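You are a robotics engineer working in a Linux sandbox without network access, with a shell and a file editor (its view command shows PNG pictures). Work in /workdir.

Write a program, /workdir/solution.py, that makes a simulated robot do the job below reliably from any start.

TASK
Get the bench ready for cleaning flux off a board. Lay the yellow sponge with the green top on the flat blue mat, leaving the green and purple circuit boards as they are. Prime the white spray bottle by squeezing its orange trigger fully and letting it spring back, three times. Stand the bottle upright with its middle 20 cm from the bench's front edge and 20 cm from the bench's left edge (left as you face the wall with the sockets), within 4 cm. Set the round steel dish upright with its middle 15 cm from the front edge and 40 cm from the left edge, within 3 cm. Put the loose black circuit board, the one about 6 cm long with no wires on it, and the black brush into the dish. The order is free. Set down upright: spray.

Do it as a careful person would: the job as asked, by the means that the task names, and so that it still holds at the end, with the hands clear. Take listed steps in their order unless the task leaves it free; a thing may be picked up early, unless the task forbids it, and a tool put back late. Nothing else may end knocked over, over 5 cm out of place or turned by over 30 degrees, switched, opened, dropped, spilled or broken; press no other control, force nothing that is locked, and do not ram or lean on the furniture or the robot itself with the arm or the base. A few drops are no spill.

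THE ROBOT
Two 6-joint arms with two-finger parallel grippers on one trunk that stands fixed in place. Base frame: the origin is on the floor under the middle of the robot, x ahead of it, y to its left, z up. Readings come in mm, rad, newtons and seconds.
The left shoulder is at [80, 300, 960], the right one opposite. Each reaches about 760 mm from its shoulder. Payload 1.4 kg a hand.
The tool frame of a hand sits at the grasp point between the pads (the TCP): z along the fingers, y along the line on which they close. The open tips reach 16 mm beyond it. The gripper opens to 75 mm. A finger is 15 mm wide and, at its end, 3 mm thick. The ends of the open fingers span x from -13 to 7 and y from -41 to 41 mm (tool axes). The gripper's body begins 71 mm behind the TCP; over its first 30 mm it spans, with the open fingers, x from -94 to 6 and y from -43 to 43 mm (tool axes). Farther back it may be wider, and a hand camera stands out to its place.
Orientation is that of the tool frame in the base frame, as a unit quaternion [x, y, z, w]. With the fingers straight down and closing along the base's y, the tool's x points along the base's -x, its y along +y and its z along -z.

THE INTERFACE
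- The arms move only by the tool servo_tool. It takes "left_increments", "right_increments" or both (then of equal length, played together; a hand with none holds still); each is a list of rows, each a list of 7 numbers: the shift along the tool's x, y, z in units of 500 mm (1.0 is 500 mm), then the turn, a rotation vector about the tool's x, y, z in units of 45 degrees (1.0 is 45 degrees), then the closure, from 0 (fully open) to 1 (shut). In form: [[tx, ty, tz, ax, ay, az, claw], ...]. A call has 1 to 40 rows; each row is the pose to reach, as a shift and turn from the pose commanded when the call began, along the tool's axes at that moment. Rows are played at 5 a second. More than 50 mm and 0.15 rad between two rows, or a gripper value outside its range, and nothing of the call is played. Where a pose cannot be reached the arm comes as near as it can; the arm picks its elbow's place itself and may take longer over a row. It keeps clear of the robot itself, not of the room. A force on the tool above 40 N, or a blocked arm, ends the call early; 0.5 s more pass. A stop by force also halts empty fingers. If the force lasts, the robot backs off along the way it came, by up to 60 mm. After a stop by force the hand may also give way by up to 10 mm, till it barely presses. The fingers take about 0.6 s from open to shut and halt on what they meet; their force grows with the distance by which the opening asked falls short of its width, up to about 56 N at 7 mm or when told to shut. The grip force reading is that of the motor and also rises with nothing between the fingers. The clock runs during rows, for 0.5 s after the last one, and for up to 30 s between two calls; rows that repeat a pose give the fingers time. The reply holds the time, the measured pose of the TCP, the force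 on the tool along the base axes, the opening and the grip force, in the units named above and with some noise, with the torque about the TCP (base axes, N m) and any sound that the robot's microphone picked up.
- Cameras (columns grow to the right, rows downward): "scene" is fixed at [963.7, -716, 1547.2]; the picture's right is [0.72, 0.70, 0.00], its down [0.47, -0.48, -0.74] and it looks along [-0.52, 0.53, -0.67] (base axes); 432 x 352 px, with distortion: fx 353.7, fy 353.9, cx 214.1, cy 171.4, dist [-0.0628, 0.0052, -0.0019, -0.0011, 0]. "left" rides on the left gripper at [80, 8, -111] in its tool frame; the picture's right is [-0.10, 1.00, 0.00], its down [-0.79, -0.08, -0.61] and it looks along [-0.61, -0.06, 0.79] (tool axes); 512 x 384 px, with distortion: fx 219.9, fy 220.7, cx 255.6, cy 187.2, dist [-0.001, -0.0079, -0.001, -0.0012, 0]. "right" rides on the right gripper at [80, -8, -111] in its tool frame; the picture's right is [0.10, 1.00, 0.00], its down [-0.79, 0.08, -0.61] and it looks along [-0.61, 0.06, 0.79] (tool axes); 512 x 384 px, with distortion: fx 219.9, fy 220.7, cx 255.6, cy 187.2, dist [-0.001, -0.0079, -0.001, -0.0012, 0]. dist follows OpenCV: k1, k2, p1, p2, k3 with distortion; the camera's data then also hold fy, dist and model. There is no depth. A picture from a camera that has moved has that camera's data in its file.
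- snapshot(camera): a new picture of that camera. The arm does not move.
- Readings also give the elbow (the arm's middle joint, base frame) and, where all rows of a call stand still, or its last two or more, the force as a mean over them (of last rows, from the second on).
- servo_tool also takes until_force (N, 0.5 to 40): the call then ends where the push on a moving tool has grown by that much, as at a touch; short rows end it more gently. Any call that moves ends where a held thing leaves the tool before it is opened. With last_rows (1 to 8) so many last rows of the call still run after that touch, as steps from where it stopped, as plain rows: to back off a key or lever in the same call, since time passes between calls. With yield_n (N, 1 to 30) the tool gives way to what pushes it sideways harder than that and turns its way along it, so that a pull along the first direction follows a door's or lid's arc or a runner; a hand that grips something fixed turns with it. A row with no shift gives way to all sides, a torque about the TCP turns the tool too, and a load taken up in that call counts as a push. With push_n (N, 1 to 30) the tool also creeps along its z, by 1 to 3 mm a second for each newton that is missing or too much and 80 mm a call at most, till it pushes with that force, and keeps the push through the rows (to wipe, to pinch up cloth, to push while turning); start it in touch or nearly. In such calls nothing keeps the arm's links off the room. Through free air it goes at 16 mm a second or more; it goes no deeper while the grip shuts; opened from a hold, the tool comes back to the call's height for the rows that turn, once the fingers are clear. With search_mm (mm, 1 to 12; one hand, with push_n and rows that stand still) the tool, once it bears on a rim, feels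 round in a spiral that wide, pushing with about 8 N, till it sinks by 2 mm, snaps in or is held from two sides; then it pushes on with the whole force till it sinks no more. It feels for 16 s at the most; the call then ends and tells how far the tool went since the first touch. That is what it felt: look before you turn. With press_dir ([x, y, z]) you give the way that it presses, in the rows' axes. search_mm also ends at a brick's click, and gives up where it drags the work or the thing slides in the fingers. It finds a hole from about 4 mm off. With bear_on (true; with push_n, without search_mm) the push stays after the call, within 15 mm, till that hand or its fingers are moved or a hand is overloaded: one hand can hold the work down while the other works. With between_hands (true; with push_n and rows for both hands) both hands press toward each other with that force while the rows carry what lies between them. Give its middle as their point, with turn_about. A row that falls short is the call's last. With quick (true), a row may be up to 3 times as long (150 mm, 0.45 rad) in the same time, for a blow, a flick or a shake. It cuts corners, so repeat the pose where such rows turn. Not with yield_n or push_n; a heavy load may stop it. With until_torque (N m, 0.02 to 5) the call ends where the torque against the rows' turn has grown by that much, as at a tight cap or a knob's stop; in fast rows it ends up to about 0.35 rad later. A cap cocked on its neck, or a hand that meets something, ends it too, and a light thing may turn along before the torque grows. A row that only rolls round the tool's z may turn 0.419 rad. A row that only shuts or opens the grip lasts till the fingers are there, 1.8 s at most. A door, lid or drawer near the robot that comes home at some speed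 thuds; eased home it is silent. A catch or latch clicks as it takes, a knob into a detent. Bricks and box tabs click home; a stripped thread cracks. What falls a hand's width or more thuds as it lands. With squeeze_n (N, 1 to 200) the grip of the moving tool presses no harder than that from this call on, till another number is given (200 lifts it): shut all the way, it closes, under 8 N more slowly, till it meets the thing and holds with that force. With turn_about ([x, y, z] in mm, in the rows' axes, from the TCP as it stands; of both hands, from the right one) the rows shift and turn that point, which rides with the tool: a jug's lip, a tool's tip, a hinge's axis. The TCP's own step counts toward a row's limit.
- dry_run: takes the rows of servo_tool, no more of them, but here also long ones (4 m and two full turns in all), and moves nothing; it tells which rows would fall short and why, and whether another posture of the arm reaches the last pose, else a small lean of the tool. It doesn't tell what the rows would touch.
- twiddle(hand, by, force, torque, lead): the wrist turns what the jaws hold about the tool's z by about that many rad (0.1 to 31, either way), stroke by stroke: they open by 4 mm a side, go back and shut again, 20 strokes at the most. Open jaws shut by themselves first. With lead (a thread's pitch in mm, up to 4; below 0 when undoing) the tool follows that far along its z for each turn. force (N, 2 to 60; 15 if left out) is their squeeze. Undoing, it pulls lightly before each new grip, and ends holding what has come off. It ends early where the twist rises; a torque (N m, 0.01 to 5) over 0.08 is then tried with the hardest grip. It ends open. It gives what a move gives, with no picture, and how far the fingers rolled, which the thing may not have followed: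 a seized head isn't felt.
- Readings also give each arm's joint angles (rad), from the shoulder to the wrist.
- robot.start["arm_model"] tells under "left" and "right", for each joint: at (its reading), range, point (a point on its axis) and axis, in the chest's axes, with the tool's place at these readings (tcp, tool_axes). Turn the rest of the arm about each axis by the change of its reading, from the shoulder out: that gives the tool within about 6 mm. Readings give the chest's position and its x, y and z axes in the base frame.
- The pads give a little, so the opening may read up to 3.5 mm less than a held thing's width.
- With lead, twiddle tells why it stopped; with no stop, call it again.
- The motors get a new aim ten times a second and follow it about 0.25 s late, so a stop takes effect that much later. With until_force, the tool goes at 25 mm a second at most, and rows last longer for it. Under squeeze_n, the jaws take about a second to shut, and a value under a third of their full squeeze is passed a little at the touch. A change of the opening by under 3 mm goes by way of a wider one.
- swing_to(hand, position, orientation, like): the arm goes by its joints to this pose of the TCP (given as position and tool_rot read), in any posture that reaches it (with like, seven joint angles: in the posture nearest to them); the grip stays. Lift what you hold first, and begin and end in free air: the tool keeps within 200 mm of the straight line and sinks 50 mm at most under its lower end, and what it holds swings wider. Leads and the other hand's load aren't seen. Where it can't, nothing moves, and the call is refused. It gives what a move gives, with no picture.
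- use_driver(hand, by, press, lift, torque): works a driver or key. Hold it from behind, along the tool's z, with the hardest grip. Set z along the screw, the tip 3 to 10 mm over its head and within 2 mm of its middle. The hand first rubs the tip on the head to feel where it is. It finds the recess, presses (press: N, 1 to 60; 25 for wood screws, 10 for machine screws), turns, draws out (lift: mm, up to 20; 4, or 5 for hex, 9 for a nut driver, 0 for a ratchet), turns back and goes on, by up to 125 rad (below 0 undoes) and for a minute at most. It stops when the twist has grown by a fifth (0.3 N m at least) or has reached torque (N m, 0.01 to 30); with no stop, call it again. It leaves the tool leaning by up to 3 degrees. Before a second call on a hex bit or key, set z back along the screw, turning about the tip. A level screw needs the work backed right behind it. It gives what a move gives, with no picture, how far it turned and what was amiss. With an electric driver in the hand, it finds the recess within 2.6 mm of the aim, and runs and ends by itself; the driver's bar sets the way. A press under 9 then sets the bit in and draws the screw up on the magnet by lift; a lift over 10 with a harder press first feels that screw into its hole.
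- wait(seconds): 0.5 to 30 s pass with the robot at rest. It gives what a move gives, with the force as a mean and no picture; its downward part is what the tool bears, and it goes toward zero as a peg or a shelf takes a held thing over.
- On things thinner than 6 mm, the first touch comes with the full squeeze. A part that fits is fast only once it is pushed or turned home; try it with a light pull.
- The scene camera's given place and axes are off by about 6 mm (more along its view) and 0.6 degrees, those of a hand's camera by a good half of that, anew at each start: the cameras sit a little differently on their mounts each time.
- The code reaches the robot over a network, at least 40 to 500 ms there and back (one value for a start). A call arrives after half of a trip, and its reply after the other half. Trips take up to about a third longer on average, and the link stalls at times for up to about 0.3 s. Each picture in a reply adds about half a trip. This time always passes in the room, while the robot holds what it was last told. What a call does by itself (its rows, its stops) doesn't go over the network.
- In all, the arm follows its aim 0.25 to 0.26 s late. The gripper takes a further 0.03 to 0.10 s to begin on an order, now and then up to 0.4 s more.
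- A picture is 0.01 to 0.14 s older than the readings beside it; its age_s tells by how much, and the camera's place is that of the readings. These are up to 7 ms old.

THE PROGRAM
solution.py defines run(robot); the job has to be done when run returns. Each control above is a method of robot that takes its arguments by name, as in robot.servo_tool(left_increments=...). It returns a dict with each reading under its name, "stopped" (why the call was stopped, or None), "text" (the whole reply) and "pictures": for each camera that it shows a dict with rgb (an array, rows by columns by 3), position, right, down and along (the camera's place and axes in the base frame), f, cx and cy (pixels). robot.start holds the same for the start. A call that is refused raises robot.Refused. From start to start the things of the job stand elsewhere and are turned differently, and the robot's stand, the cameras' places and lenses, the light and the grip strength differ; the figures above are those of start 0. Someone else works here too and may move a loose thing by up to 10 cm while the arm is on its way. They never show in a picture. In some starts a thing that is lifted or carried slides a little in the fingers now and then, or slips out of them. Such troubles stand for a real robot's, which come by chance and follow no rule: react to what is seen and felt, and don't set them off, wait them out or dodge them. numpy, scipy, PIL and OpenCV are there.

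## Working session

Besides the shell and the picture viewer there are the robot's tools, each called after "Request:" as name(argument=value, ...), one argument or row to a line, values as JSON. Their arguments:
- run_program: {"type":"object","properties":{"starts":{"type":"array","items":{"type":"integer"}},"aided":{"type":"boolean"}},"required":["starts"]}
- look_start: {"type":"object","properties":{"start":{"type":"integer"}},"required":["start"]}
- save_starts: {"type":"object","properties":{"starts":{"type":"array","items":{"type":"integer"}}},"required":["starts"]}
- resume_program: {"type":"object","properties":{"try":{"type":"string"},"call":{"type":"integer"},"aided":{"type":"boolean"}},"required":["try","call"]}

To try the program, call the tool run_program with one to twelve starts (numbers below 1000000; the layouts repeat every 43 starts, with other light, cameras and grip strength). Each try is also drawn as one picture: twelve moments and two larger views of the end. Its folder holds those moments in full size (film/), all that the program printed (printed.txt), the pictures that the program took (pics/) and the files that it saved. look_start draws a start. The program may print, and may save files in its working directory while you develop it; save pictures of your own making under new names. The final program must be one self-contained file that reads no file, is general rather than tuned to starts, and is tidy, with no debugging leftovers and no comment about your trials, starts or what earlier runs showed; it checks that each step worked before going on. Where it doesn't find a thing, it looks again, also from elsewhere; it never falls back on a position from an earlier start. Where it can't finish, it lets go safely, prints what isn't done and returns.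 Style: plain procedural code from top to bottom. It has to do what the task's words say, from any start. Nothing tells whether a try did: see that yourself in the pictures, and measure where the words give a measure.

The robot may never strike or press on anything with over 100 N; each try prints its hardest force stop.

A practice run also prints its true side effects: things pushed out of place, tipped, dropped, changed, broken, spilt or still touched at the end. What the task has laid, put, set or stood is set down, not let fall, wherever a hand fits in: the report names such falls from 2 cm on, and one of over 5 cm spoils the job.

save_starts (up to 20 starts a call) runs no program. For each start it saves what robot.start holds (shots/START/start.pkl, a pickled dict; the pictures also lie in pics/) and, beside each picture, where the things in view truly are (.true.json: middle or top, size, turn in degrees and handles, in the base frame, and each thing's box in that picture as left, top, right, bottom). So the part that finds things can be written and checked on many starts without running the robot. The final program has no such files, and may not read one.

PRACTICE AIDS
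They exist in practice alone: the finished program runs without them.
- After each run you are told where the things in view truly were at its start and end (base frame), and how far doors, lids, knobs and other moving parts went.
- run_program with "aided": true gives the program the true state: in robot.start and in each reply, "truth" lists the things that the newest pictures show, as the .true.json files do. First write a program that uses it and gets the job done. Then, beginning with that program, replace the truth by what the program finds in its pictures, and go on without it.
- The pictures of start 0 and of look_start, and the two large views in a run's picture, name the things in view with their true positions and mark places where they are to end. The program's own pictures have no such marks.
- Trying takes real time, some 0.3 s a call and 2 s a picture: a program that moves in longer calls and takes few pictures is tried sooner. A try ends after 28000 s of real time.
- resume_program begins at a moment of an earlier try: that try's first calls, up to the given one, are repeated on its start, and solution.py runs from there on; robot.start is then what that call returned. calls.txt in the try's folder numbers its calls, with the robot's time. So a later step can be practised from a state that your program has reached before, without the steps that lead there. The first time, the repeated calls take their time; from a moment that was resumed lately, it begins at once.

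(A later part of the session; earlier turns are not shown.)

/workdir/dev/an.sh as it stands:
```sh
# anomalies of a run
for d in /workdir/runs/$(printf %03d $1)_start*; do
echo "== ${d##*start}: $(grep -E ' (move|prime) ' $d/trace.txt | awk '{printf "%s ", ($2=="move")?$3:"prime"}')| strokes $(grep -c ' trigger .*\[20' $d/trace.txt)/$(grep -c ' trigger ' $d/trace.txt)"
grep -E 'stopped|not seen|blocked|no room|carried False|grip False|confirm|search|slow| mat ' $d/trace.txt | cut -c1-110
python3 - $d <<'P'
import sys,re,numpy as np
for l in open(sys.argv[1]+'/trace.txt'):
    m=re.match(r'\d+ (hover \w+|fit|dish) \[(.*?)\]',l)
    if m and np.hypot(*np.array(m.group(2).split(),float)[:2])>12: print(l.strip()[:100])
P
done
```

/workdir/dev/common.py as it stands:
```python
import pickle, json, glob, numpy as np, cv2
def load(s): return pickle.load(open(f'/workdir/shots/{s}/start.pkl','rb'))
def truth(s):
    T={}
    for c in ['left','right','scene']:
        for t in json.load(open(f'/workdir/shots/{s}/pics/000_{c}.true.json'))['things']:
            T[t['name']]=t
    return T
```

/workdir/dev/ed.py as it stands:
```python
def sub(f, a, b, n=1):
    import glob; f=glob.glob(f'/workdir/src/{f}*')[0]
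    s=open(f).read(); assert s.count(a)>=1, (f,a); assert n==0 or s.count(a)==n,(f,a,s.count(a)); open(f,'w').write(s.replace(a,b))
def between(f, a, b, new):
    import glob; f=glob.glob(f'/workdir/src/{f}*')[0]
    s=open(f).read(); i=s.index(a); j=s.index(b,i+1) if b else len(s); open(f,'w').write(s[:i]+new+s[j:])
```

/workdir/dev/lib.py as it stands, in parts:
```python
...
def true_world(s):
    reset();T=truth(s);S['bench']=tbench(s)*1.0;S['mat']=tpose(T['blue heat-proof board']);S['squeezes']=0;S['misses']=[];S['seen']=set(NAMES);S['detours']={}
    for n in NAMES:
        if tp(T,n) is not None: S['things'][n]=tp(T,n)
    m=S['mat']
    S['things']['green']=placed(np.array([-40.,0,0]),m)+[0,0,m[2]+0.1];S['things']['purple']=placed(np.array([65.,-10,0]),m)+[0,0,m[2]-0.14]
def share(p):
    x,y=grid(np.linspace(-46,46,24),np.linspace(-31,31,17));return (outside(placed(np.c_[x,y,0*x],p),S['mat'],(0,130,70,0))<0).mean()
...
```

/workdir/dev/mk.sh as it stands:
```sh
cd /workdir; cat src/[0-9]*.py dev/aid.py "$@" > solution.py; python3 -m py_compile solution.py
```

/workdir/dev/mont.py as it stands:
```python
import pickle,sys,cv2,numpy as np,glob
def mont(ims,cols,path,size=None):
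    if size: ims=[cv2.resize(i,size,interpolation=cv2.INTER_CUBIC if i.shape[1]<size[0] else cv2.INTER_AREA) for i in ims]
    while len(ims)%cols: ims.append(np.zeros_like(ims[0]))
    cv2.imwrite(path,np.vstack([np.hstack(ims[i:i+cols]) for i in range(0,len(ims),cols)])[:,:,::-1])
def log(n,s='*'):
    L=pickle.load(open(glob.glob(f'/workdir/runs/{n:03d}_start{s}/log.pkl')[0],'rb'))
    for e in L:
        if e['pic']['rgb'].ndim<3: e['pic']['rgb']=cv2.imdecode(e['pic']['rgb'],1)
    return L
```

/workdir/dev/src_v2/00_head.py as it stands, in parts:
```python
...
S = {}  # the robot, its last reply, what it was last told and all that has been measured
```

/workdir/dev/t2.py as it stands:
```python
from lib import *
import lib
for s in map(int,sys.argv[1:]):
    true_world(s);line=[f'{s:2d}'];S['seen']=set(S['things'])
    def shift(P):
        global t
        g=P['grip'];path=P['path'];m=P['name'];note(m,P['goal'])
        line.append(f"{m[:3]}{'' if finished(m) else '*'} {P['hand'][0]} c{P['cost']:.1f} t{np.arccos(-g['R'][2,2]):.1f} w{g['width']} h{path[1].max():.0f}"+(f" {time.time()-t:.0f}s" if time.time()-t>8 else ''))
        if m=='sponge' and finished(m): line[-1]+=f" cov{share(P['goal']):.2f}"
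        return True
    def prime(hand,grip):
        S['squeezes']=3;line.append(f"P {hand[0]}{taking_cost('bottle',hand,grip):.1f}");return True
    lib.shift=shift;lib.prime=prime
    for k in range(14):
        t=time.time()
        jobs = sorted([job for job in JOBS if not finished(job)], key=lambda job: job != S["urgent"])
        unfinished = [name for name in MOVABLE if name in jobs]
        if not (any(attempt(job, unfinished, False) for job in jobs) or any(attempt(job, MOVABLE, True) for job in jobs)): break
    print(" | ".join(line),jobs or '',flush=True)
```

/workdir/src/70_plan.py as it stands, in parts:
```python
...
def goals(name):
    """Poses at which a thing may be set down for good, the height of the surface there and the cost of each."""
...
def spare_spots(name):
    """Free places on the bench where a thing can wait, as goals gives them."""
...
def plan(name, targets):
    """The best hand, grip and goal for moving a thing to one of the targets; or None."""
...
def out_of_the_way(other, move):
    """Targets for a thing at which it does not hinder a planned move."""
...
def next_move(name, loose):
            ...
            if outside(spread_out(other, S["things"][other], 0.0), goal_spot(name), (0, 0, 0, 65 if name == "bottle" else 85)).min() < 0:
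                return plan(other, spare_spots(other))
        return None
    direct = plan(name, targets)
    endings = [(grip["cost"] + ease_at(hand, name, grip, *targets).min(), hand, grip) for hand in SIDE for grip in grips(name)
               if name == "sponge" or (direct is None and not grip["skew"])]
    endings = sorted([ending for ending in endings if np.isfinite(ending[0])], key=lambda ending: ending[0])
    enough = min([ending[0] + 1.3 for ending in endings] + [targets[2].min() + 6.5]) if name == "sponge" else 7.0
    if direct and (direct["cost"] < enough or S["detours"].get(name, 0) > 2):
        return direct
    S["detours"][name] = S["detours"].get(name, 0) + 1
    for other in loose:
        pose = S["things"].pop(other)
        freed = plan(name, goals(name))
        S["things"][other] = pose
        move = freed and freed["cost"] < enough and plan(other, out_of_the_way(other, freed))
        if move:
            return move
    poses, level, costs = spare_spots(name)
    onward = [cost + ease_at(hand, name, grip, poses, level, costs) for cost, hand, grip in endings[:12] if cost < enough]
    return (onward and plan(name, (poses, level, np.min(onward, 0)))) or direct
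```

```bash
cd /workdir/dev; grep -E ' move ' ../runs/021_start26/trace.txt | head -4; cat > k26.py <<'E'
from lib import *
import lib
from multiprocessing import Pool
def one(s):
    true_world(s);S['seen']=set(S['things']);t=goals('sponge')
    def f(d): return 'none' if d is None else f"{d['cost']:.1f} g{d['grip']['cost']:.1f} sh{share(d['goal']):.2f} {d['hand'][0]}"
    out=[f(plan('sponge',t))]
    for o in ('bottle','dish'):
        pose=S['things'].pop(o);fr=plan('sponge',goals('sponge'));S['things'][o]=pose
        mv=fr and plan(o,out_of_the_way(o,fr))
        out.append(o+' '+f(fr)+(f" mv {mv['cost']:.1f}" if mv else ' nomove'))
    sp=plan('sponge',spare_spots('sponge'))
    out.append('spare '+f(sp))
    return f"{s}: "+" | ".join(out)
if __name__=='__main__':
    with Pool(2) as p: print("\n".join(p.map(one,[7,16,18,22,24,25,26,28,30,38,39])))
E
python3 k26.py
```

```text
110 move dish left [ 422.2 -161.9   -0. ] [ 417.5 -210.7    0. ] 4.13 0.30 3 30.00
178 move sponge right [517.7  38.6   0.9] [702.1 -83.7   6.8] 6.12 0.87 64 70.00
236 move bottle left [560.6 281.2   3.1] [532.  156.8   3.7] 1.24 0.80 22 33.00
276 move bottle left [567.6 282.2   3. ] [532.  156.8   3.7] 2.05 0.80 22 33.00
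7: 6.8 g1.3 sh0.64 r | bottle 5.1 g0.7 sh0.77 l mv 5.3 | dish 6.8 g1.3 sh0.64 r mv 3.2 | spare 2.2 g0.6 sh0.00 r
16: 7.0 g1.3 sh0.63 r | bottle 7.0 g1.3 sh0.63 r mv 1.6 | dish 7.0 g1.3 sh0.63 r mv 3.4 | spare 1.6 g0.6 sh0.00 r
18: 6.5 g0.7 sh0.65 l | bottle 5.0 g0.9 sh0.72 l mv 5.1 | dish 5.9 g1.3 sh0.71 r mv 4.8 | spare 6.4 g1.1 sh0.00 r
22: 7.5 g1.3 sh0.63 r | bottle 7.5 g1.3 sh0.63 r mv 5.5 | dish 7.5 g1.3 sh0.63 r mv 3.2 | spare 2.3 g0.7 sh0.00 r
24: none | bottle 5.6 g1.3 sh0.68 l mv 4.1 | dish none nomove | spare 11.7 g9.0 sh0.00 r
25: 12.9 g6.9 sh0.73 l | bottle 4.9 g0.7 sh0.77 l mv 4.5 | dish 12.9 g6.9 sh0.73 l mv 3.2 | spare none
26: 10.9 g6.9 sh0.76 l | bottle 10.9 g6.9 sh0.76 l mv 4.1 | dish 6.3 g0.9 sh0.64 r mv 4.4 | spare 1.9 g0.6 sh0.00 r
28: 6.4 g0.9 sh0.64 r | bottle 5.0 g0.7 sh0.77 l mv 4.5 | dish 6.4 g0.9 sh0.64 r mv 3.3 | spare 3.6 g0.6 sh0.00 r
30: 15.0 g9.0 sh0.64 l | bottle 15.0 g9.0 sh0.64 l mv 3.9 | dish 15.0 g9.0 sh0.64 l mv 0.0 | spare 10.5 g9.0 sh0.00 l
38: 6.8 g1.3 sh0.64 r | bottle 5.4 g0.6 sh0.73 l mv 4.3 | dish 6.8 g1.3 sh0.64 r mv 3.2 | spare 4.1 g1.3 sh0.00 r
39: 11.3 g2.5 sh0.64 r | bottle 5.1 g0.7 sh0.77 l mv 3.8 | dish 6.3 g0.9 sh0.64 r mv 3.7 | spare 2.2 g0.6 sh0.00 r
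```

```bash
cd /workdir/dev; python3 - <<'E'
from ed import *
sub('70','''    if direct and (direct["cost"] < enough or S["detours"].get(name, 0) > 2):
        return direct
''','''    direct_cost = direct["cost"] if direct else np.inf
    if direct and (direct_cost < enough or S["detours"].get(name, 0) > 2):
        return direct
''')
sub('70','''        move = freed and freed["cost"] < enough and plan(other, out_of_the_way(other, freed))
''','''        move = freed and freed["cost"] < np.clip(direct_cost - 3, enough, enough + 2) and plan(other, out_of_the_way(other, freed))
''')
sub('70','''    return (onward and plan(name, (poses, level, np.min(onward, 0)))) or direct
''','''    regrip = onward and plan(name, (poses, level, np.min(onward, 0)))
    return regrip if regrip and regrip["cost"] < direct_cost + 2 else direct
''')
E
(python3 t2.py $(seq 0 2 41) > /tmp/a.txt &) ; python3 t2.py $(seq 1 2 41) > /tmp/b.txt; sleep 25; cat /tmp/a.txt /tmp/b.txt | sort -n | sed -E 's/ (t[0-9.]+|h[0-9]+)//g'
```

```text
 0 | spo l c5.6 w64 cov0.68 | bot l c1.4 w22 | P l0.0 | dis l c0.0 w3 | boa r c0.8 w29 | bru r c0.5 w9 
 1 | spo l c4.9 w64 cov0.77 | bot l c1.1 w22 | P l0.0 | dis l c0.0 w3 | boa r c0.5 w29 | bru r c0.7 w9 
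 2 | spo l c4.9 w64 cov0.77 | bot l c1.7 w22 | P r0.0 | dis l c0.0 w3 | boa r c0.7 w29 | bru r c0.2 w9 
 3 | spo l c5.0 w64 cov0.77 | bot r c3.6 w22 | P l0.0 | dis r c0.0 w3 | boa r c1.2 w52 | bru r c0.3 w9 
 4 | spo l c5.0 w64 cov0.77 | bot l c1.9 w22 | P r0.0 | dis l c0.0 w3 | boa r c3.5 w52 | bru r c0.6 w9 
 5 | spo l c5.1 w64 cov0.77 | bot l c1.8 w22 | P l0.0 | dis r c0.0 w3 | boa r c0.9 w29 | bru r c1.6 w9 
 6 | spo r c6.3 w64 cov0.64 | bot l c1.2 w22 | P l0.0 | dis l c0.0 w3 | boa r c1.4 w52 | bru r c0.6 w9 
 7 | bot* l c5.3 w22 | spo l c5.1 w64 cov0.77 | bot l c1.1 w22 | P l0.0 | dis l c0.0 w3 | boa r c0.5 w29 | bru r c0.5 w9 
 8 | spo l c5.2 w64 cov0.76 | bot l c1.2 w22 | P l0.0 | dis l c0.0 w3 | boa r c0.4 w29 | bru r c0.2 w9 
 9 | spo l c4.8 w64 cov0.77 | bot l c1.2 w22 | P l0.0 | dis r c0.0 w3 | boa r c1.2 w52 | bru r c0.2 w9 
10 | spo l c4.8 w64 cov0.77 | bot l c1.1 w22 | P l0.0 | dis l c0.0 w3 | boa r c0.5 w29 | bru r c0.2 w9 
11 | spo l c4.9 w64 cov0.77 | bot l c3.9 w22 | P l0.0 | dis r c0.0 w3 | boa r c0.4 w29 | bru r c0.2 w9 
12 | spo l c5.0 w64 cov0.76 | bot l c2.1 w22 | P l0.0 | dis l c0.0 w3 | boa r c2.3 w29 | bru r c0.4 w9 
13 | spo l c4.9 w64 cov0.77 | bot l c2.2 w22 | P r0.0 | dis l c0.0 w3 | boa r c0.8 w29 | bru r c1.6 w9 
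14 | spo l c5.0 w64 cov0.77 | bot r c4.7 w22 | P l0.0 | dis l c0.0 w3 | boa r c1.3 w52 | bru r c0.5 w9 
15 | spo l c4.9 w64 cov0.77 | bot l c2.3 w22 | P l0.0 | dis r c0.0 w3 | boa r c0.8 w29 | bru r c2.3 w9 
16 | spo r c7.0 w64 cov0.63 | bot l c1.6 w22 | P l0.0 | dis r c0.0 w3 | boa r c0.6 w29 | bru r c1.6 w9 
17 | spo l c4.9 w64 cov0.77 | bot l c1.9 w22 | P l0.4 | dis l c0.0 w3 | boa r c1.8 w52 | bru r c0.6 w9 
18 | spo l c6.5 w64 cov0.65 | bot r c2.5 w22 | P l0.0 | dis r c0.0 w3 | boa r c1.6 w52 | bru r c0.5 w9 
19 | spo l c4.9 w64 cov0.77 | bot l c1.4 w22 | P l0.0 | dis l c0.0 w3 | boa r c1.8 w52 | bru r c0.6 w9 
20 | spo l c4.8 w64 cov0.77 | bot l c1.7 w22 | P l0.0 | dis l c0.0 w3 | boa r c1.2 w52 | bru r c0.4 w9 
21 | spo l c4.7 w64 cov0.77 | bot l c1.6 w22 | P l0.0 | dis l c0.0 w3 | boa r c0.4 w29 | bru r c0.3 w9 
22 | spo r c7.5 w64 cov0.63 | bot l c5.5 w31 | P l0.0 | dis r c0.0 w3 | boa r c4.5 w52 | bru r c0.5 w9 
23 | spo l c4.9 w64 cov0.77 | bot l c2.2 w22 | P l0.0 | dis l c0.0 w3 | boa r c0.3 w29 | bru r c0.3 w9 
24 | bot* l c4.1 w22 | spo l c5.6 w64 cov0.68 | bot l c1.6 w22 | P l0.0 | dis r c0.0 w3 | boa r c0.6 w29 | bru r c0.5 w9 
25 | bot* l c4.5 w22 | spo l c4.9 w64 cov0.77 | bot l c2.1 w22 | P l0.0 | dis l c0.0 w3 | boa r c1.2 w52 | bru r c1.8 w9 
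26 | dis* l c4.4 w3 | spo* r c7.4 w64 | spo l c4.9 w64 cov0.77 | bot l c1.5 w22 | P l0.0 | dis l c0.0 w3 | boa r c1.2 w52 | bru r c0.3 w9 
27 | spo l c4.9 w64 cov0.77 | bot l c1.4 w22 | P r0.0 | dis l c0.0 w3 | boa r c0.9 w29 | bru r c0.4 w9 
28 | bot* l c4.5 w22 | spo l c5.0 w64 cov0.77 | bot l c1.6 w22 | P r0.0 | dis l c0.0 w3 | boa r c0.4 w29 | bru r c0.3 w9 
29 | spo l c5.1 w64 cov0.77 | bot l c1.7 w22 | P l0.0 | dis l c0.0 w3 | boa r c1.2 w29 | bru r c0.5 w9 
30 | spo l c15.0 w64 cov0.64 | bot l c1.5 w22 | P l0.0 | dis l c0.0 w3 | boa r c1.9 w52 | bru r c1.9 w9 
31 | spo l c5.1 w64 cov0.77 | bot l c1.0 w22 | P l0.0 | dis l c0.0 w3 | boa r c0.4 w29 | bru r c0.5 w9 
32 | spo l c4.8 w64 cov0.77 | bot l c1.7 w22 | P l0.0 | dis l c0.0 w3 | boa r c0.8 w29 | bru r c0.5 w9 
33 | spo l c4.1 w64 cov0.83 | bot l c1.2 w22 | P l0.0 | dis l c0.0 w3 | boa r c0.7 w29 | bru r c0.2 w9 
34 | spo l c5.0 w64 cov0.76 | bot l c1.5 w22 | P l0.0 | dis r c0.0 w3 | boa r c0.7 w29 | bru r c0.8 w9 
35 | spo l c5.0 w64 cov0.77 | bot l c1.9 w22 | P r0.0 | dis r c0.0 w3 | boa r c0.7 w29 | bru r c0.6 w9 
36 | spo l c4.5 w64 cov0.77 | bot l c1.5 w22 | P r0.0 | dis l c0.0 w3 | boa r c0.4 w29 | bru r c0.3 w9 
37 | spo l c4.8 w64 cov0.77 | bot l c1.6 w22 | P r0.0 | dis l c0.0 w3 | boa r c0.5 w29 | bru r c0.2 w9 
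38 | bot* l c4.3 w22 | spo l c5.4 w64 cov0.73 | bot l c1.7 w22 | P r0.0 | dis l c0.0 w3 | boa r c0.5 w29 | bru r c0.5 w9 
39 | bot* l c3.8 w22 | spo l c5.1 w64 cov0.77 | bot l c1.3 w22 | P l0.0 | dis l c0.0 w3 | boa r c0.5 w29 | bru r c1.5 w9 
40 | spo l c5.4 w64 cov0.76 | bot l c1.6 w22 | P l0.0 | dis l c0.0 w3 | boa r c2.4 w29 | bru r c0.6 w9 
41 | spo l c4.8 w64 cov0.77 | bot l c2.3 w22 | P l0.3 | dis l c0.0 w3 | boa r c2.0 w29 | bru r c1.0 w9 
```

```bash
cd /workdir; sh dev/mk.sh
```

```text
(no output)
```

Request:
run_program(
  starts=[5186,5229,5272,5233,5276,5319,5362,5241,5227,5242,5228,5219],
  aided=true,
)

```text
start 5186: the program ran to its end; ended at 540 s after 235 calls; force stops 0; side effects: none; picture: runs/040_start5186/film.png
truly, at the start (base frame, mm): sponge middle [519.0, 33.0, 816.0]; blue heat-proof board middle [675.0, 30.0, 802.0], turned -90.0 degrees; flux remover spray middle [552.0, 276.0, 912.0], turned -3.0 degrees; flux remover spray trigger middle [521.0, 278.0, 980.0], turned to -0.0 degrees (shut 0.0, open 20.0); bench left corner top [500.0, 120.0, 800.0], turned -90.0 degrees; parts dish middle [428.0, -168.0, 821.0], turned -57.0 degrees; spare controller board middle [576.0, -379.0, 806.0], turned 72.0 degrees; flux brush middle [442.0, -394.0, 805.0], turned 73.0 degrees
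truly, at the end (base frame, mm): sponge middle [702.0, -86.0, 820.0]; blue heat-proof board middle [675.0, 30.0, 802.0], turned -90.0 degrees; flux remover spray middle [522.0, 147.0, 912.0], turned 40.0 degrees; flux remover spray trigger middle [499.0, 127.0, 980.0], turned to -0.0 degrees (shut 0.0, open 20.0); bench left corner top [500.0, 120.0, 800.0], turned -90.0 degrees; parts dish middle [478.0, -44.0, 821.0], turned -52.0 degrees; spare controller board middle [493.0, -72.0, 820.0], turned 31.0 degrees; flux brush middle [477.0, -43.0, 838.0], turned 40.0 degrees
truly, parts that move: flux remover spray trigger turns from 0 (shut) to 20 (open) degrees: -0 at the start, -0 to 20 on the way, -0 at the end; station heat dial turns from -80 (shut) to 80 (open) degrees: -80 at the start, -80 to -80 on the way, -80 at the end
All done.

start 5229: the program ran to its end; ended at 508 s after 248 calls; force stops 0; side effects: none; picture: runs/040_start5229/film.png
truly, at the start (base frame, mm): sponge middle [519.0, 33.0, 816.0]; blue heat-proof board middle [675.0, 30.0, 802.0], turned -90.0 degrees; flux remover spray middle [552.0, 276.0, 912.0], turned -3.0 degrees; flux remover spray trigger middle [521.0, 278.0, 980.0], turned to -0.0 degrees (shut 0.0, open 20.0); bench left corner top [500.0, 120.0, 800.0], turned -90.0 degrees; parts dish middle [428.0, -168.0, 821.0], turned -57.0 degrees; spare controller board middle [576.0, -379.0, 806.0], turned 72.0 degrees; flux brush middle [442.0, -394.0, 805.0], turned 73.0 degrees
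truly, at the end (base frame, mm): sponge middle [651.0, 138.0, 820.0]; blue heat-proof board middle [675.0, 30.0, 802.0], turned -90.0 degrees; flux remover spray middle [521.0, 145.0, 912.0], turned 10.0 degrees; flux remover spray trigger middle [491.0, 139.0, 980.0], turned to -0.0 degrees (shut 0.0, open 20.0); bench left corner top [500.0, 120.0, 800.0], turned -90.0 degrees; parts dish middle [469.0, -51.0, 821.0], turned -70.0 degrees; spare controller board middle [486.0, -83.0, 820.0], turned 31.0 degrees; flux brush middle [469.0, -50.0, 838.0], turned 39.0 degrees
truly, parts that move: flux remover spray trigger turns from 0 (shut) to 20 (open) degrees: -0 at the start, -0 to 20 on the way, -0 at the end; fume fan power key slides from 0 (shut) to 2 (open) mm: -0 at the start, -0 to -0 on the way, -0 at the end; station heat dial turns from -80 (shut) to 80 (open) degrees: -80 at the start, -80 to -80 on the way, -80 at the end; station power key slides from 0 (shut) to 2 (open) mm: -0 at the start, -0 to -0 on the way, -0 at the end
All done.

start 5272: the program ran to its end; ended at 650 s after 277 calls; force stops 0; side effects: none; picture: runs/040_start5272/film.png
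truly, at the start (base frame, mm): sponge middle [519.0, 33.0, 816.0]; blue heat-proof board middle [675.0, 30.0, 802.0], turned -90.0 degrees; flux remover spray middle [552.0, 276.0, 912.0], turned -3.0 degrees; flux remover spray trigger middle [521.0, 278.0, 980.0], turned to -0.0 degrees (shut 0.0, open 20.0); bench left corner top [500.0, 120.0, 800.0], turned -90.0 degrees; parts dish middle [428.0, -168.0, 821.0], turned -57.0 degrees; spare controller board middle [576.0, -379.0, 806.0], turned 72.0 degrees; flux brush middle [442.0, -394.0, 805.0], turned 73.0 degrees
truly, at the end (base frame, mm): sponge middle [699.0, -86.0, 820.0]; blue heat-proof board middle [675.0, 30.0, 802.0], turned -90.0 degrees; flux remover spray middle [512.0, 149.0, 912.0], turned 3.0 degrees; flux remover spray trigger middle [482.0, 148.0, 980.0], turned to -0.0 degrees (shut 0.0, open 20.0); bench left corner top [500.0, 120.0, 800.0], turned -90.0 degrees; parts dish middle [479.0, -42.0, 821.0], turned -67.0 degrees; spare controller board middle [493.0, -75.0, 820.0], turned 32.0 degrees; flux brush middle [477.0, -40.0, 838.0], turned 50.0 degrees
truly, parts that move: flux remover spray trigger turns from 0 (shut) to 20 (open) degrees: -0 at the start, -0 to 20 on the way, -0 at the end; station heat dial turns from -80 (shut) to 80 (open) degrees: -80 at the start, -80 to -80 on the way, -80 at the end; station power key slides from 0 (shut) to 2 (open) mm: -0 at the start, -0 to -0 on the way, -0 at the end
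All done.

start 5233: the program ran to its end; ended at 475 s after 229 calls; force stops 0; side effects: none; picture: runs/040_start5233/film.png
truly, at the start (base frame, mm): sponge middle [573.0, 195.0, 816.0]; blue heat-proof board middle [725.0, 80.0, 802.0], turned -90.0 degrees; flux remover spray middle [461.0, 361.0, 912.0], turned 159.0 degrees; flux remover spray trigger middle [489.0, 350.0, 980.0], turned to -0.0 degrees (shut 0.0, open 20.0); bench left corner top [550.0, 170.0, 800.0], turned -90.0 degrees; parts dish middle [474.0, -152.0, 821.0], turned -87.0 degrees; spare controller board middle [631.0, -132.0, 806.0], turned 137.0 degrees; flux brush middle [611.0, -369.0, 805.0], turned -86.0 degrees; black shrink sleeve middle [795.0, -220.0, 802.0], turned 10.0 degrees; red shrink sleeve middle [820.0, -180.0, 802.0], turned -25.0 degrees
truly, at the end (base frame, mm): sponge middle [678.0, 178.0, 820.0]; blue heat-proof board middle [725.0, 80.0, 802.0], turned -90.0 degrees; flux remover spray middle [573.0, 212.0, 912.0], turned 112.0 degrees; flux remover spray trigger middle [585.0, 184.0, 980.0], turned to -0.0 degrees (shut 0.0, open 20.0); bench left corner top [550.0, 170.0, 800.0], turned -90.0 degrees; parts dish middle [534.0, 7.0, 821.0], turned -79.0 degrees; spare controller board middle [536.0, -15.0, 820.0], turned 179.0 degrees; flux brush middle [530.0, 7.0, 831.0], turned -2.0 degrees
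truly, parts that move: flux remover spray trigger turns from 0 (shut) to 20 (open) degrees: -0 at the start, -0 to 20 on the way, -0 at the end; station heat dial turns from -80 (shut) to 80 (open) degrees: -80 at the start, -80 to -80 on the way, -80 at the end
All done.

start 5276: the program ran to its end; ended at 495 s after 235 calls; force stops 0; side effects: none; picture: runs/040_start5276/film.png
truly, at the start (base frame, mm): sponge middle [573.0, 195.0, 816.0]; blue heat-proof board middle [725.0, 80.0, 802.0], turned -90.0 degrees; flux remover spray middle [461.0, 361.0, 912.0], turned 159.0 degrees; flux remover spray trigger middle [490.0, 350.0, 980.0], turned to -0.0 degrees (shut 0.0, open 20.0); bench left corner top [550.0, 170.0, 800.0], turned -90.0 degrees; parts dish middle [474.0, -152.0, 821.0], turned -87.0 degrees; spare controller board middle [631.0, -132.0, 806.0], turned 137.0 degrees; flux brush middle [610.0, -369.0, 805.0], turned -86.0 degrees
truly, at the end (base frame, mm): sponge middle [683.0, 184.0, 820.0]; blue heat-proof board middle [725.0, 80.0, 802.0], turned -90.0 degrees; flux remover spray middle [576.0, 209.0, 912.0], turned 111.0 degrees; flux remover spray trigger middle [587.0, 181.0, 980.0], turned to -0.0 degrees (shut 0.0, open 20.0); bench left corner top [550.0, 170.0, 800.0], turned -90.0 degrees; parts dish middle [526.0, 5.0, 821.0], turned -83.0 degrees; spare controller board middle [503.0, 20.0, 820.0], turned 59.0 degrees; flux brush middle [529.0, 4.0, 838.0], turned 48.0 degrees
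truly, parts that move: flux remover spray trigger turns from 0 (shut) to 20 (open) degrees: -0 at the start, -0 to 20 on the way, -0 at the end; station heat dial turns from -80 (shut) to 80 (open) degrees: -80 at the start, -80 to -80 on the way, -80 at the end
All done.

start 5319: the program ran to its end; ended at 662 s after 276 calls; force stops 0; side effects: none; picture: runs/040_start5319/film.png
truly, at the start (base frame, mm): sponge middle [573.0, 195.0, 816.0]; blue heat-proof board middle [725.0, 80.0, 802.0], turned -90.0 degrees; flux remover spray middle [461.0, 361.0, 912.0], turned 159.0 degrees; flux remover spray trigger middle [489.0, 350.0, 980.0], turned to -0.0 degrees (shut 0.0, open 20.0); bench left corner top [550.0, 170.0, 800.0], turned -90.0 degrees; parts dish middle [474.0, -152.0, 821.0], turned -87.0 degrees; spare controller board middle [631.0, -132.0, 806.0], turned 137.0 degrees; flux brush middle [611.0, -369.0, 805.0], turned -86.0 degrees; black shrink sleeve middle [795.0, -220.0, 802.0], turned 10.0 degrees; red shrink sleeve middle [820.0, -180.0, 802.0], turned -25.0 degrees
truly, at the end (base frame, mm): sponge middle [684.0, 187.0, 820.0]; blue heat-proof board middle [725.0, 80.0, 802.0], turned -90.0 degrees; flux remover spray middle [576.0, 198.0, 912.0], turned 112.0 degrees; flux remover spray trigger middle [588.0, 170.0, 980.0], turned to -0.0 degrees (shut 0.0, open 20.0); bench left corner top [550.0, 170.0, 800.0], turned -90.0 degrees; parts dish middle [534.0, 4.0, 821.0], turned -85.0 degrees; spare controller board middle [557.0, -26.0, 820.0], turned -152.0 degrees; flux brush middle [535.0, 4.0, 837.0], turned 17.0 degrees
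truly, parts that move: flux remover spray trigger turns from 0 (shut) to 20 (open) degrees: -0 at the start, -0 to 20 on the way, -0 at the end; station heat dial turns from -80 (shut) to 80 (open) degrees: -80 at the start, -80 to -80 on the way, -80 at the end
All done.

start 5362: the program ran to its end; ended at 483 s after 230 calls; force stops 0; side effects: none; picture: runs/040_start5362/film.png
truly, at the start (base frame, mm): sponge middle [573.0, 195.0, 816.0]; blue heat-proof board middle [725.0, 80.0, 802.0], turned -90.0 degrees; flux remover spray middle [461.0, 361.0, 912.0], turned 159.0 degrees; flux remover spray trigger middle [489.0, 350.0, 980.0], turned to -0.0 degrees (shut 0.0, open 20.0); bench left corner top [550.0, 170.0, 800.0], turned -90.0 degrees; parts dish middle [474.0, -152.0, 821.0], turned -87.0 degrees; spare controller board middle [631.0, -132.0, 806.0], turned 137.0 degrees; flux brush middle [611.0, -369.0, 805.0], turned -86.0 degrees; red shrink sleeve middle [820.0, -180.0, 802.0], turned -25.0 degrees
truly, at the end (base frame, mm): sponge middle [685.0, 183.0, 820.0]; blue heat-proof board middle [725.0, 80.0, 802.0], turned -90.0 degrees; flux remover spray middle [578.0, 210.0, 912.0], turned 111.0 degrees; flux remover spray trigger middle [589.0, 181.0, 980.0], turned to -0.0 degrees (shut 0.0, open 20.0); bench left corner top [550.0, 170.0, 800.0], turned -90.0 degrees; parts dish middle [534.0, 10.0, 821.0], turned -75.0 degrees; spare controller board middle [536.0, -14.0, 820.0], turned 179.0 degrees; flux brush middle [535.0, 10.0, 838.0], turned -11.0 degrees
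truly, parts that move: flux remover spray trigger turns from 0 (shut) to 20 (open) degrees: -0 at the start, -0 to 20 on the way, -0 at the end; station heat dial turns from -80 (shut) to 80 (open) degrees: -80 at the start, -80 to -80 on the way, -80 at the end
All done.

start 5241: the program ran to its end; ended at 474 s after 222 calls; force stops 0; side effects: none; picture: runs/040_start5241/film.png
truly, at the start (base frame, mm): sponge middle [531.0, 154.0, 816.0]; blue heat-proof board middle [675.0, 80.0, 802.0], turned -90.0 degrees; flux remover spray middle [519.0, 318.0, 912.0], turned 14.0 degrees; flux remover spray trigger middle [489.0, 311.0, 980.0], turned to -0.0 degrees (shut 0.0, open 20.0); bench left corner top [500.0, 170.0, 800.0], turned -90.0 degrees; parts dish middle [430.0, -128.0, 821.0], turned 165.0 degrees; spare controller board middle [572.0, -167.0, 806.0], turned 3.0 degrees; flux brush middle [549.0, -292.0, 805.0], turned -170.0 degrees; M3 screw middle [665.0, -214.0, 803.0], turned -160.0 degrees; black shrink sleeve middle [745.0, -220.0, 802.0], turned 10.0 degrees; red shrink sleeve middle [770.0, -180.0, 802.0], turned -25.0 degrees; purple pasted board middle [665.0, 15.0, 806.0], turned -98.0 degrees
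truly, at the end (base frame, mm): sponge middle [705.0, -36.0, 820.0]; blue heat-proof board middle [675.0, 80.0, 802.0], turned -90.0 degrees; flux remover spray middle [532.0, 203.0, 912.0], turned -17.0 degrees; flux remover spray trigger middle [502.0, 212.0, 980.0], turned to -0.0 degrees (shut 0.0, open 20.0); bench left corner top [500.0, 170.0, 800.0], turned -90.0 degrees; parts dish middle [484.0, 9.0, 821.0], turned 172.0 degrees; spare controller board middle [502.0, -16.0, 820.0], turned 30.0 degrees; flux brush middle [483.0, 10.0, 839.0], turned -151.0 degrees
truly, parts that move: flux remover spray trigger turns from 0 (shut) to 20 (open) degrees: -0 at the start, -0 to 20 on the way, -0 at the end; station heat dial turns from -80 (shut) to 80 (open) degrees: -80 at the start, -80 to -80 on the way, -80 at the end; station power key slides from 0 (shut) to 2 (open) mm: -0 at the start, -0 to -0 on the way, -0 at the end
All done.

start 5227: the program ran to its end; ended at 1311 s after 426 calls; force stops 0; side effects: sponge was dropped, not set down; sponge was let fall 33 cm into its place; picture: runs/040_start5227/film.png
truly, at the start (base frame, mm): sponge middle [546.0, 44.0, 816.0]; blue heat-proof board middle [725.0, -20.0, 802.0], turned -90.0 degrees; flux remover spray middle [567.0, 160.0, 912.0], turned -172.0 degrees; flux remover spray trigger middle [598.0, 164.0, 980.0], turned to -0.0 degrees (shut 0.0, open 20.0); bench left corner top [550.0, 70.0, 800.0], turned -90.0 degrees; parts dish middle [481.0, -225.0, 821.0], turned 22.0 degrees; spare controller board middle [625.0, -238.0, 806.0], turned 10.0 degrees; flux brush middle [568.0, -438.0, 805.0], turned -36.0 degrees; iron cord middle [805.0, 252.0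, 806.0]; green power board middle [725.0, 20.0, 809.0], turned -84.0 degrees
truly, at the end (base frame, mm): sponge middle [606.0, 10.0, 816.0]; blue heat-proof board middle [725.0, -20.0, 802.0], turned -90.0 degrees; flux remover spray middle [573.0, 91.0, 912.0], turned -139.0 degrees; flux remover spray trigger middle [596.0, 111.0, 980.0], turned to -0.0 degrees (shut 0.0, open 20.0); bench left corner top [550.0, 70.0, 800.0], turned -90.0 degrees; parts dish middle [526.0, -98.0, 821.0], turned 27.0 degrees; spare controller board middle [514.0, -69.0, 820.0], turned 19.0 degrees; flux brush middle [527.0, -97.0, 838.0], turned 10.0 degrees
truly, parts that move: flux remover spray trigger turns from 0 (shut) to 20 (open) degrees: -0 at the start, -0 to 20 on the way, -0 at the end; station heat dial turns from -80 (shut) to 80 (open) degrees: -80 at the start, -80 to -80 on the way, -80 at the end; station power key slides from 0 (shut) to 2 (open) mm: -0 at the start, -0 to -0 on the way, -0 at the end
Not done: laying the sponge on the mat.

start 5242: the program ran to its end; ended at 558 s after 271 calls; force stops 0; side effects: none; picture: runs/040_start5242/film.png
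truly, at the start (base frame, mm): sponge middle [502.0, 72.0, 816.0]; blue heat-proof board middle [675.0, 30.0, 802.0], turned -90.0 degrees; flux remover spray middle [535.0, 231.0, 912.0], turned -33.0 degrees; flux remover spray trigger middle [509.0, 248.0, 980.0], turned to -0.0 degrees (shut 0.0, open 20.0); parts dish middle [467.0, -135.0, 821.0], turned 161.0 degrees; spare controller board middle [601.0, -384.0, 806.0], turned -170.0 degrees; flux brush middle [513.0, -545.0, 805.0], turned 70.0 degrees
truly, at the end (base frame, mm): sponge middle [654.0, 141.0, 820.0]; blue heat-proof board middle [675.0, 30.0, 802.0], turned -90.0 degrees; flux remover spray middle [526.0, 146.0, 912.0], turned 24.0 degrees; flux remover spray trigger middle [498.0, 134.0, 980.0], turned to -0.0 degrees (shut 0.0, open 20.0); bench left corner top [500.0, 120.0, 800.0], turned -90.0 degrees; parts dish middle [472.0, -47.0, 821.0], turned 156.0 degrees; spare controller board middle [489.0, -72.0, 820.0], turned -151.0 degrees; flux brush middle [465.0, -49.0, 831.0], turned -159.0 degrees
truly, parts that move: flux remover spray trigger turns from 0 (shut) to 20 (open) degrees: -0 at the start, -0 to 20 on the way, -0 at the end; station heat dial turns from -80 (shut) to 80 (open) degrees: -80 at the start, -80 to -80 on the way, -80 at the end; station power key slides from 0 (shut) to 2 (open) mm: -0 at the start, -0 to -0 on the way, -0 at the end
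All done.

start 5228: the program ran to its end; ended at 607 s after 267 calls; force stops 0; side effects: none; picture: runs/040_start5228/film.png
truly, at the start (base frame, mm): sponge middle [454.0, 152.0, 816.0]; blue heat-proof board middle [675.0, 80.0, 802.0], turned -90.0 degrees; flux remover spray middle [446.0, 258.0, 912.0], turned 174.0 degrees; flux remover spray trigger middle [476.0, 255.0, 980.0], turned to -0.0 degrees (shut 0.0, open 20.0); bench left corner top [500.0, 170.0, 800.0], turned -90.0 degrees; parts dish middle [457.0, -128.0, 821.0], turned -78.0 degrees; spare controller board middle [606.0, -256.0, 806.0], turned 78.0 degrees; flux brush middle [569.0, -416.0, 805.0], turned 81.0 degrees
truly, at the end (base frame, mm): sponge middle [653.0, 194.0, 820.0]; blue heat-proof board middle [675.0, 80.0, 802.0], turned -90.0 degrees; flux remover spray middle [522.0, 220.0, 912.0], turned 101.0 degrees; flux remover spray trigger middle [528.0, 190.0, 980.0], turned to -0.0 degrees (shut 0.0, open 20.0); bench left corner top [500.0, 170.0, 800.0], turned -90.0 degrees; parts dish middle [474.0, 1.0, 821.0], turned -83.0 degrees; spare controller board middle [457.0, 19.0, 820.0], turned 50.0 degrees; flux brush middle [469.0, -1.0, 833.0], turned -134.0 degrees
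truly, parts that move: flux remover spray trigger turns from 0 (shut) to 20 (open) degrees: -0 at the start, -0 to 20 on the way, -0 at the end; station heat dial turns from -80 (shut) to 80 (open) degrees: -80 at the start, -80 to -80 on the way, -80 at the end; station power key slides from 0 (shut) to 2 (open) mm: -0 at the start, -0 to -0 on the way, -0 at the end
All done.

start 5219: the program ran to its end; ended at 634 s after 267 calls; force stops 0; side effects: none; picture: runs/040_start5219/film.png
truly, at the start (base frame, mm): sponge middle [539.0, 37.0, 816.0]; blue heat-proof board middle [733.0, 65.0, 802.0], turned 87.0 degrees; flux remover spray middle [486.0, 291.0, 912.0], turned -178.0 degrees; flux remover spray trigger middle [516.0, 292.0, 980.0], turned to -0.0 degrees (shut 0.0, open 20.0); bench left corner top [550.0, 170.0, 800.0], turned -90.0 degrees; parts dish middle [478.0, -280.0, 821.0], turned -85.0 degrees; spare controller board middle [645.0, -326.0, 806.0], turned -174.0 degrees; flux brush middle [586.0, -378.0, 805.0], turned 95.0 degrees
truly, at the end (base frame, mm): sponge middle [680.0, 113.0, 820.0]; blue heat-proof board middle [733.0, 65.0, 802.0], turned 87.0 degrees; flux remover spray middle [573.0, 211.0, 912.0], turned 92.0 degrees; flux remover spray trigger middle [574.0, 180.0, 980.0], turned to -0.0 degrees (shut 0.0, open 20.0); bench left corner top [550.0, 170.0, 800.0], turned -90.0 degrees; parts dish middle [527.0, 5.0, 821.0], turned -91.0 degrees; spare controller board middle [550.0, -19.0, 820.0], turned -151.0 degrees; flux brush middle [527.0, 6.0, 838.0], turned -160.0 degrees
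truly, parts that move: flux remover spray trigger turns from 0 (shut) to 20 (open) degrees: -0 at the start, -0 to 20 on the way, -0 at the end; station heat dial turns from -80 (shut) to 80 (open) degrees: -80 at the start, -80 to -80 on the way, -80 at the end; hot plate power key slides from 0 (shut) to 2 (open) mm: -0 at the start, -0 to -0 on the way, -0 at the end
All done.
```

```bash
cd /workdir; sh dev/an.sh 40 | cut -c1-130; grep -n 'sponge height' runs/040*/trace.txt | sed 's/runs.040_start//; s/.trace.txt:[0-9]*:/ /' | tr '\n' ';'; echo; awk '$1>100 && $1<480' runs/040_start5227/trace.txt | cut -c1-170
```

```text
== 5186: dish sponge bottle prime dish board brush | strokes 3/3
162 hover dish [ 16.4 -81.2   0. ]
== 5219: sponge sponge bottle prime dish board brush | strokes 3/3
== 5227: bottle sponge bottle prime dish board brush | strokes 3/3
258 search sponge
466 search sponge
655 search sponge
827 search sponge
998 search sponge
1186 search sponge
== 5228: bottle sponge bottle prime dish dish board brush | strokes 3/3
377 hover dish [-5.4 29.7  0. ]
== 5229: sponge bottle bottle prime dish board brush | strokes 3/3
209 stopped: stopped in row 7 (left hand): the held thing left the tool; the commanded pose is now the measure
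209 carried False 0.00 [0. 0. 0.]
== 5233: sponge bottle prime dish board brush | strokes 3/3
== 5241: sponge bottle prime dish board brush | strokes 3/3
== 5242: bottle sponge bottle prime dish board brush | strokes 3/3
== 5272: dish sponge bottle prime dish dish board brush | strokes 3/3
408 hover dish [ 65.8 -14.5   0. ]
== 5276: sponge bottle prime dish dish board brush | strokes 3/3
296 hover dish [ 63.  -18.9   0. ]
== 5319: sponge bottle bottle prime dish board board brush | strokes 3/3
245 stopped: stopped in row 6 (left hand): the held thing left the tool; the commanded pose is now the measure
245 carried False 0.10 [0. 0. 0.]
496 hover board [-70.7   0.    0.3]
== 5362: sponge bottle prime dish board brush | strokes 3/3
5186 216 sponge height 0.39 0.99;5219 187 sponge height -4.62 0.99;5219 251 sponge height -0.67 0.99;5227 246 sponge height 0.00 0.00;5228 232 sponge height -1.01 0.99;5229 165 sponge height -1.92 0.99;5233 170 sponge height -3.67 0.99;5241 179 sponge height -0.51 0.99;5242 242 sponge height -0.75 0.99;5272 230 sponge height 0.63 0.99;5276 155 sponge height -2.88 0.99;5319 195 sponge height -2.95 0.99;5362 160 sponge height -4.38 0.99;
113 calibration left 476 0.33 1.22
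113 calibration right 433 0.21 0.85
113 check bottle [-3. -0.] z912 t0 | dish [-4.  3.] z821 t0 | board [-3. -2.] z806 t0 | brush [-4.  0.] z805 t7 | sponge [-4.  5.] z816 tNone
113 move bottle left [553.8 158.5   0.2] [583.3 230.7   0. ] 4.52 0.80 22 33.00
150 fit [-2.1  4.2  0. ] 0.68140036
155 fit [ 0.4  0.3 -0. ] 0.7933674
162 grip True 23.70 58.20 [ 1.  -1.4 -0. ]
164   borne [ 2.9 -1.4  1.8] [-3.5  0.9 -4.3]
166   lifted [ 2.3 -1.2  1.4] [-5.3  2.7 -7.4]
168   seg [ 2.  -0.3  2.5] 23.70 [ 585.  230. 1043.] bottle [600. 228. 946.] y180.0 t0
170 carried True 23.70 [ 2.  -0.   1.6]
173 above [ 1.7  0.  -1.2] [ 4.5 -0.8 -2.3]
175 settled [ 0.6 -0.1 -1.4] [ 1.7 -1.1 -2.7]
177 down [ 1.9 -0.4  1.4] [ 2.3 -0.5 -2.3]
181 opened [-0.4 -0.4 -0.4] [ 3.2 -0.4  0.9]
193 check bottle [-4.  0.] z912 t0 | dish [-5.  3.] z821 t0 | board [-2. -3.] z806 t0 | brush [-4. -0.] z805 t7 | sponge [-4.  3.] z816 tNone
193 move sponge left [542.   47.3   2.4] [701.   96.8   3.3] 6.04 0.87 64 29.00
208 hover sponge [ 0.5 -1.6  0. ]
214 hover sponge [ 2.  -2.3 -0. ]
222 grip True 54.40 2.30 [ 2.4 -2.6  2.6]
224   lifted [-1.5 -0.   0.2] [ 0.1  0.2 -2.8]
226   seg [-1.7 -1.3 -1.2] 54.40 [588.  69. 847.] sponge [606.  62. 832.] yNone tNone
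229   seg [-1.8 -0.8 -1.7] 54.40 [649.  85. 856.] sponge [668.  81. 840.] yNone tNone
231   seg [-1.1 -0.3 -3.2] 54.40 [682.  93. 854.] sponge [699.  92. 837.] yNone tNone
231 carried True 54.40 [-1.1 -0.3 -3.2]
234 above [-1.5 -0.1 -4.1] [ 1.3 -1.   0.8]
240 settled [ 1.   0.1 -1.6] [-15.4   7.3  -0.3]
242 down [ 4.3 -0.8  5.2] [ 3.9 -3.2  2.3]
243 opened [ 3.1 -0.2  3.4] [-2.2  1.3  2.3]
246 sponge height 0.00 0.00
258 check bottle [-4.  0.] z912 t0 | dish [-5.  3.] z821 t0 | board [-3. -2.] z806 t0 | brush [-4.  0.] z805 t7 | sponge unseen | sponge [111. 111.] z816 tNone
258 search sponge
402 move bottle left [585.7 225.2   0.1] [559.5  92.2   0.5] 1.49 1.00 22 33.00
422 fit [0.4 0.7 0. ] 0.8945156
427 fit [-0.6  0.3  0. ] 0.8979858
434 grip True 24.00 58.10 [ 1.2 -0.2  1.1]
436   borne [ 2.4 -0.1  4.1] [ 1.9 -0.1 -1.5]
439   lifted [ 1.2  0.1 -4.6] [ 1.1 -0.1 -6. ]
441   seg [ 1.1 -0.9  2.4] 24.00 [ 573.  159. 1043.] bottle [586. 159. 943.] y-166.0 t1
444   seg [-0.1 -0.9  2.2] 24.00 [ 559.   91. 1043.] bottle [571.  93. 944.] y-150.0 t1
444 carried True 24.00 [-0.1 -0.9  2.2]
447 above [ 0.9 -0.6 -0. ] [ 8.6 -7.3 -1.7]
447 settled [ 0.9 -0.6 -0. ] [ 8.6 -7.3 -1.7]
450 down [ 2.  -2.   5.3] [ 7.9 -6.7 -2.1]
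453 opened [-0.4 -1.1  0.7] [ 4.4 -3.2  1.5]
466 check bottle [-4.  1.] z912 t0 | dish [-5.  3.] z821 t0 | board [-2. -2.] z806 t0 | brush [-5. -0.] z805 t7 | sponge unseen | sponge [111. 111.] z816 tNone
466 search sponge
```

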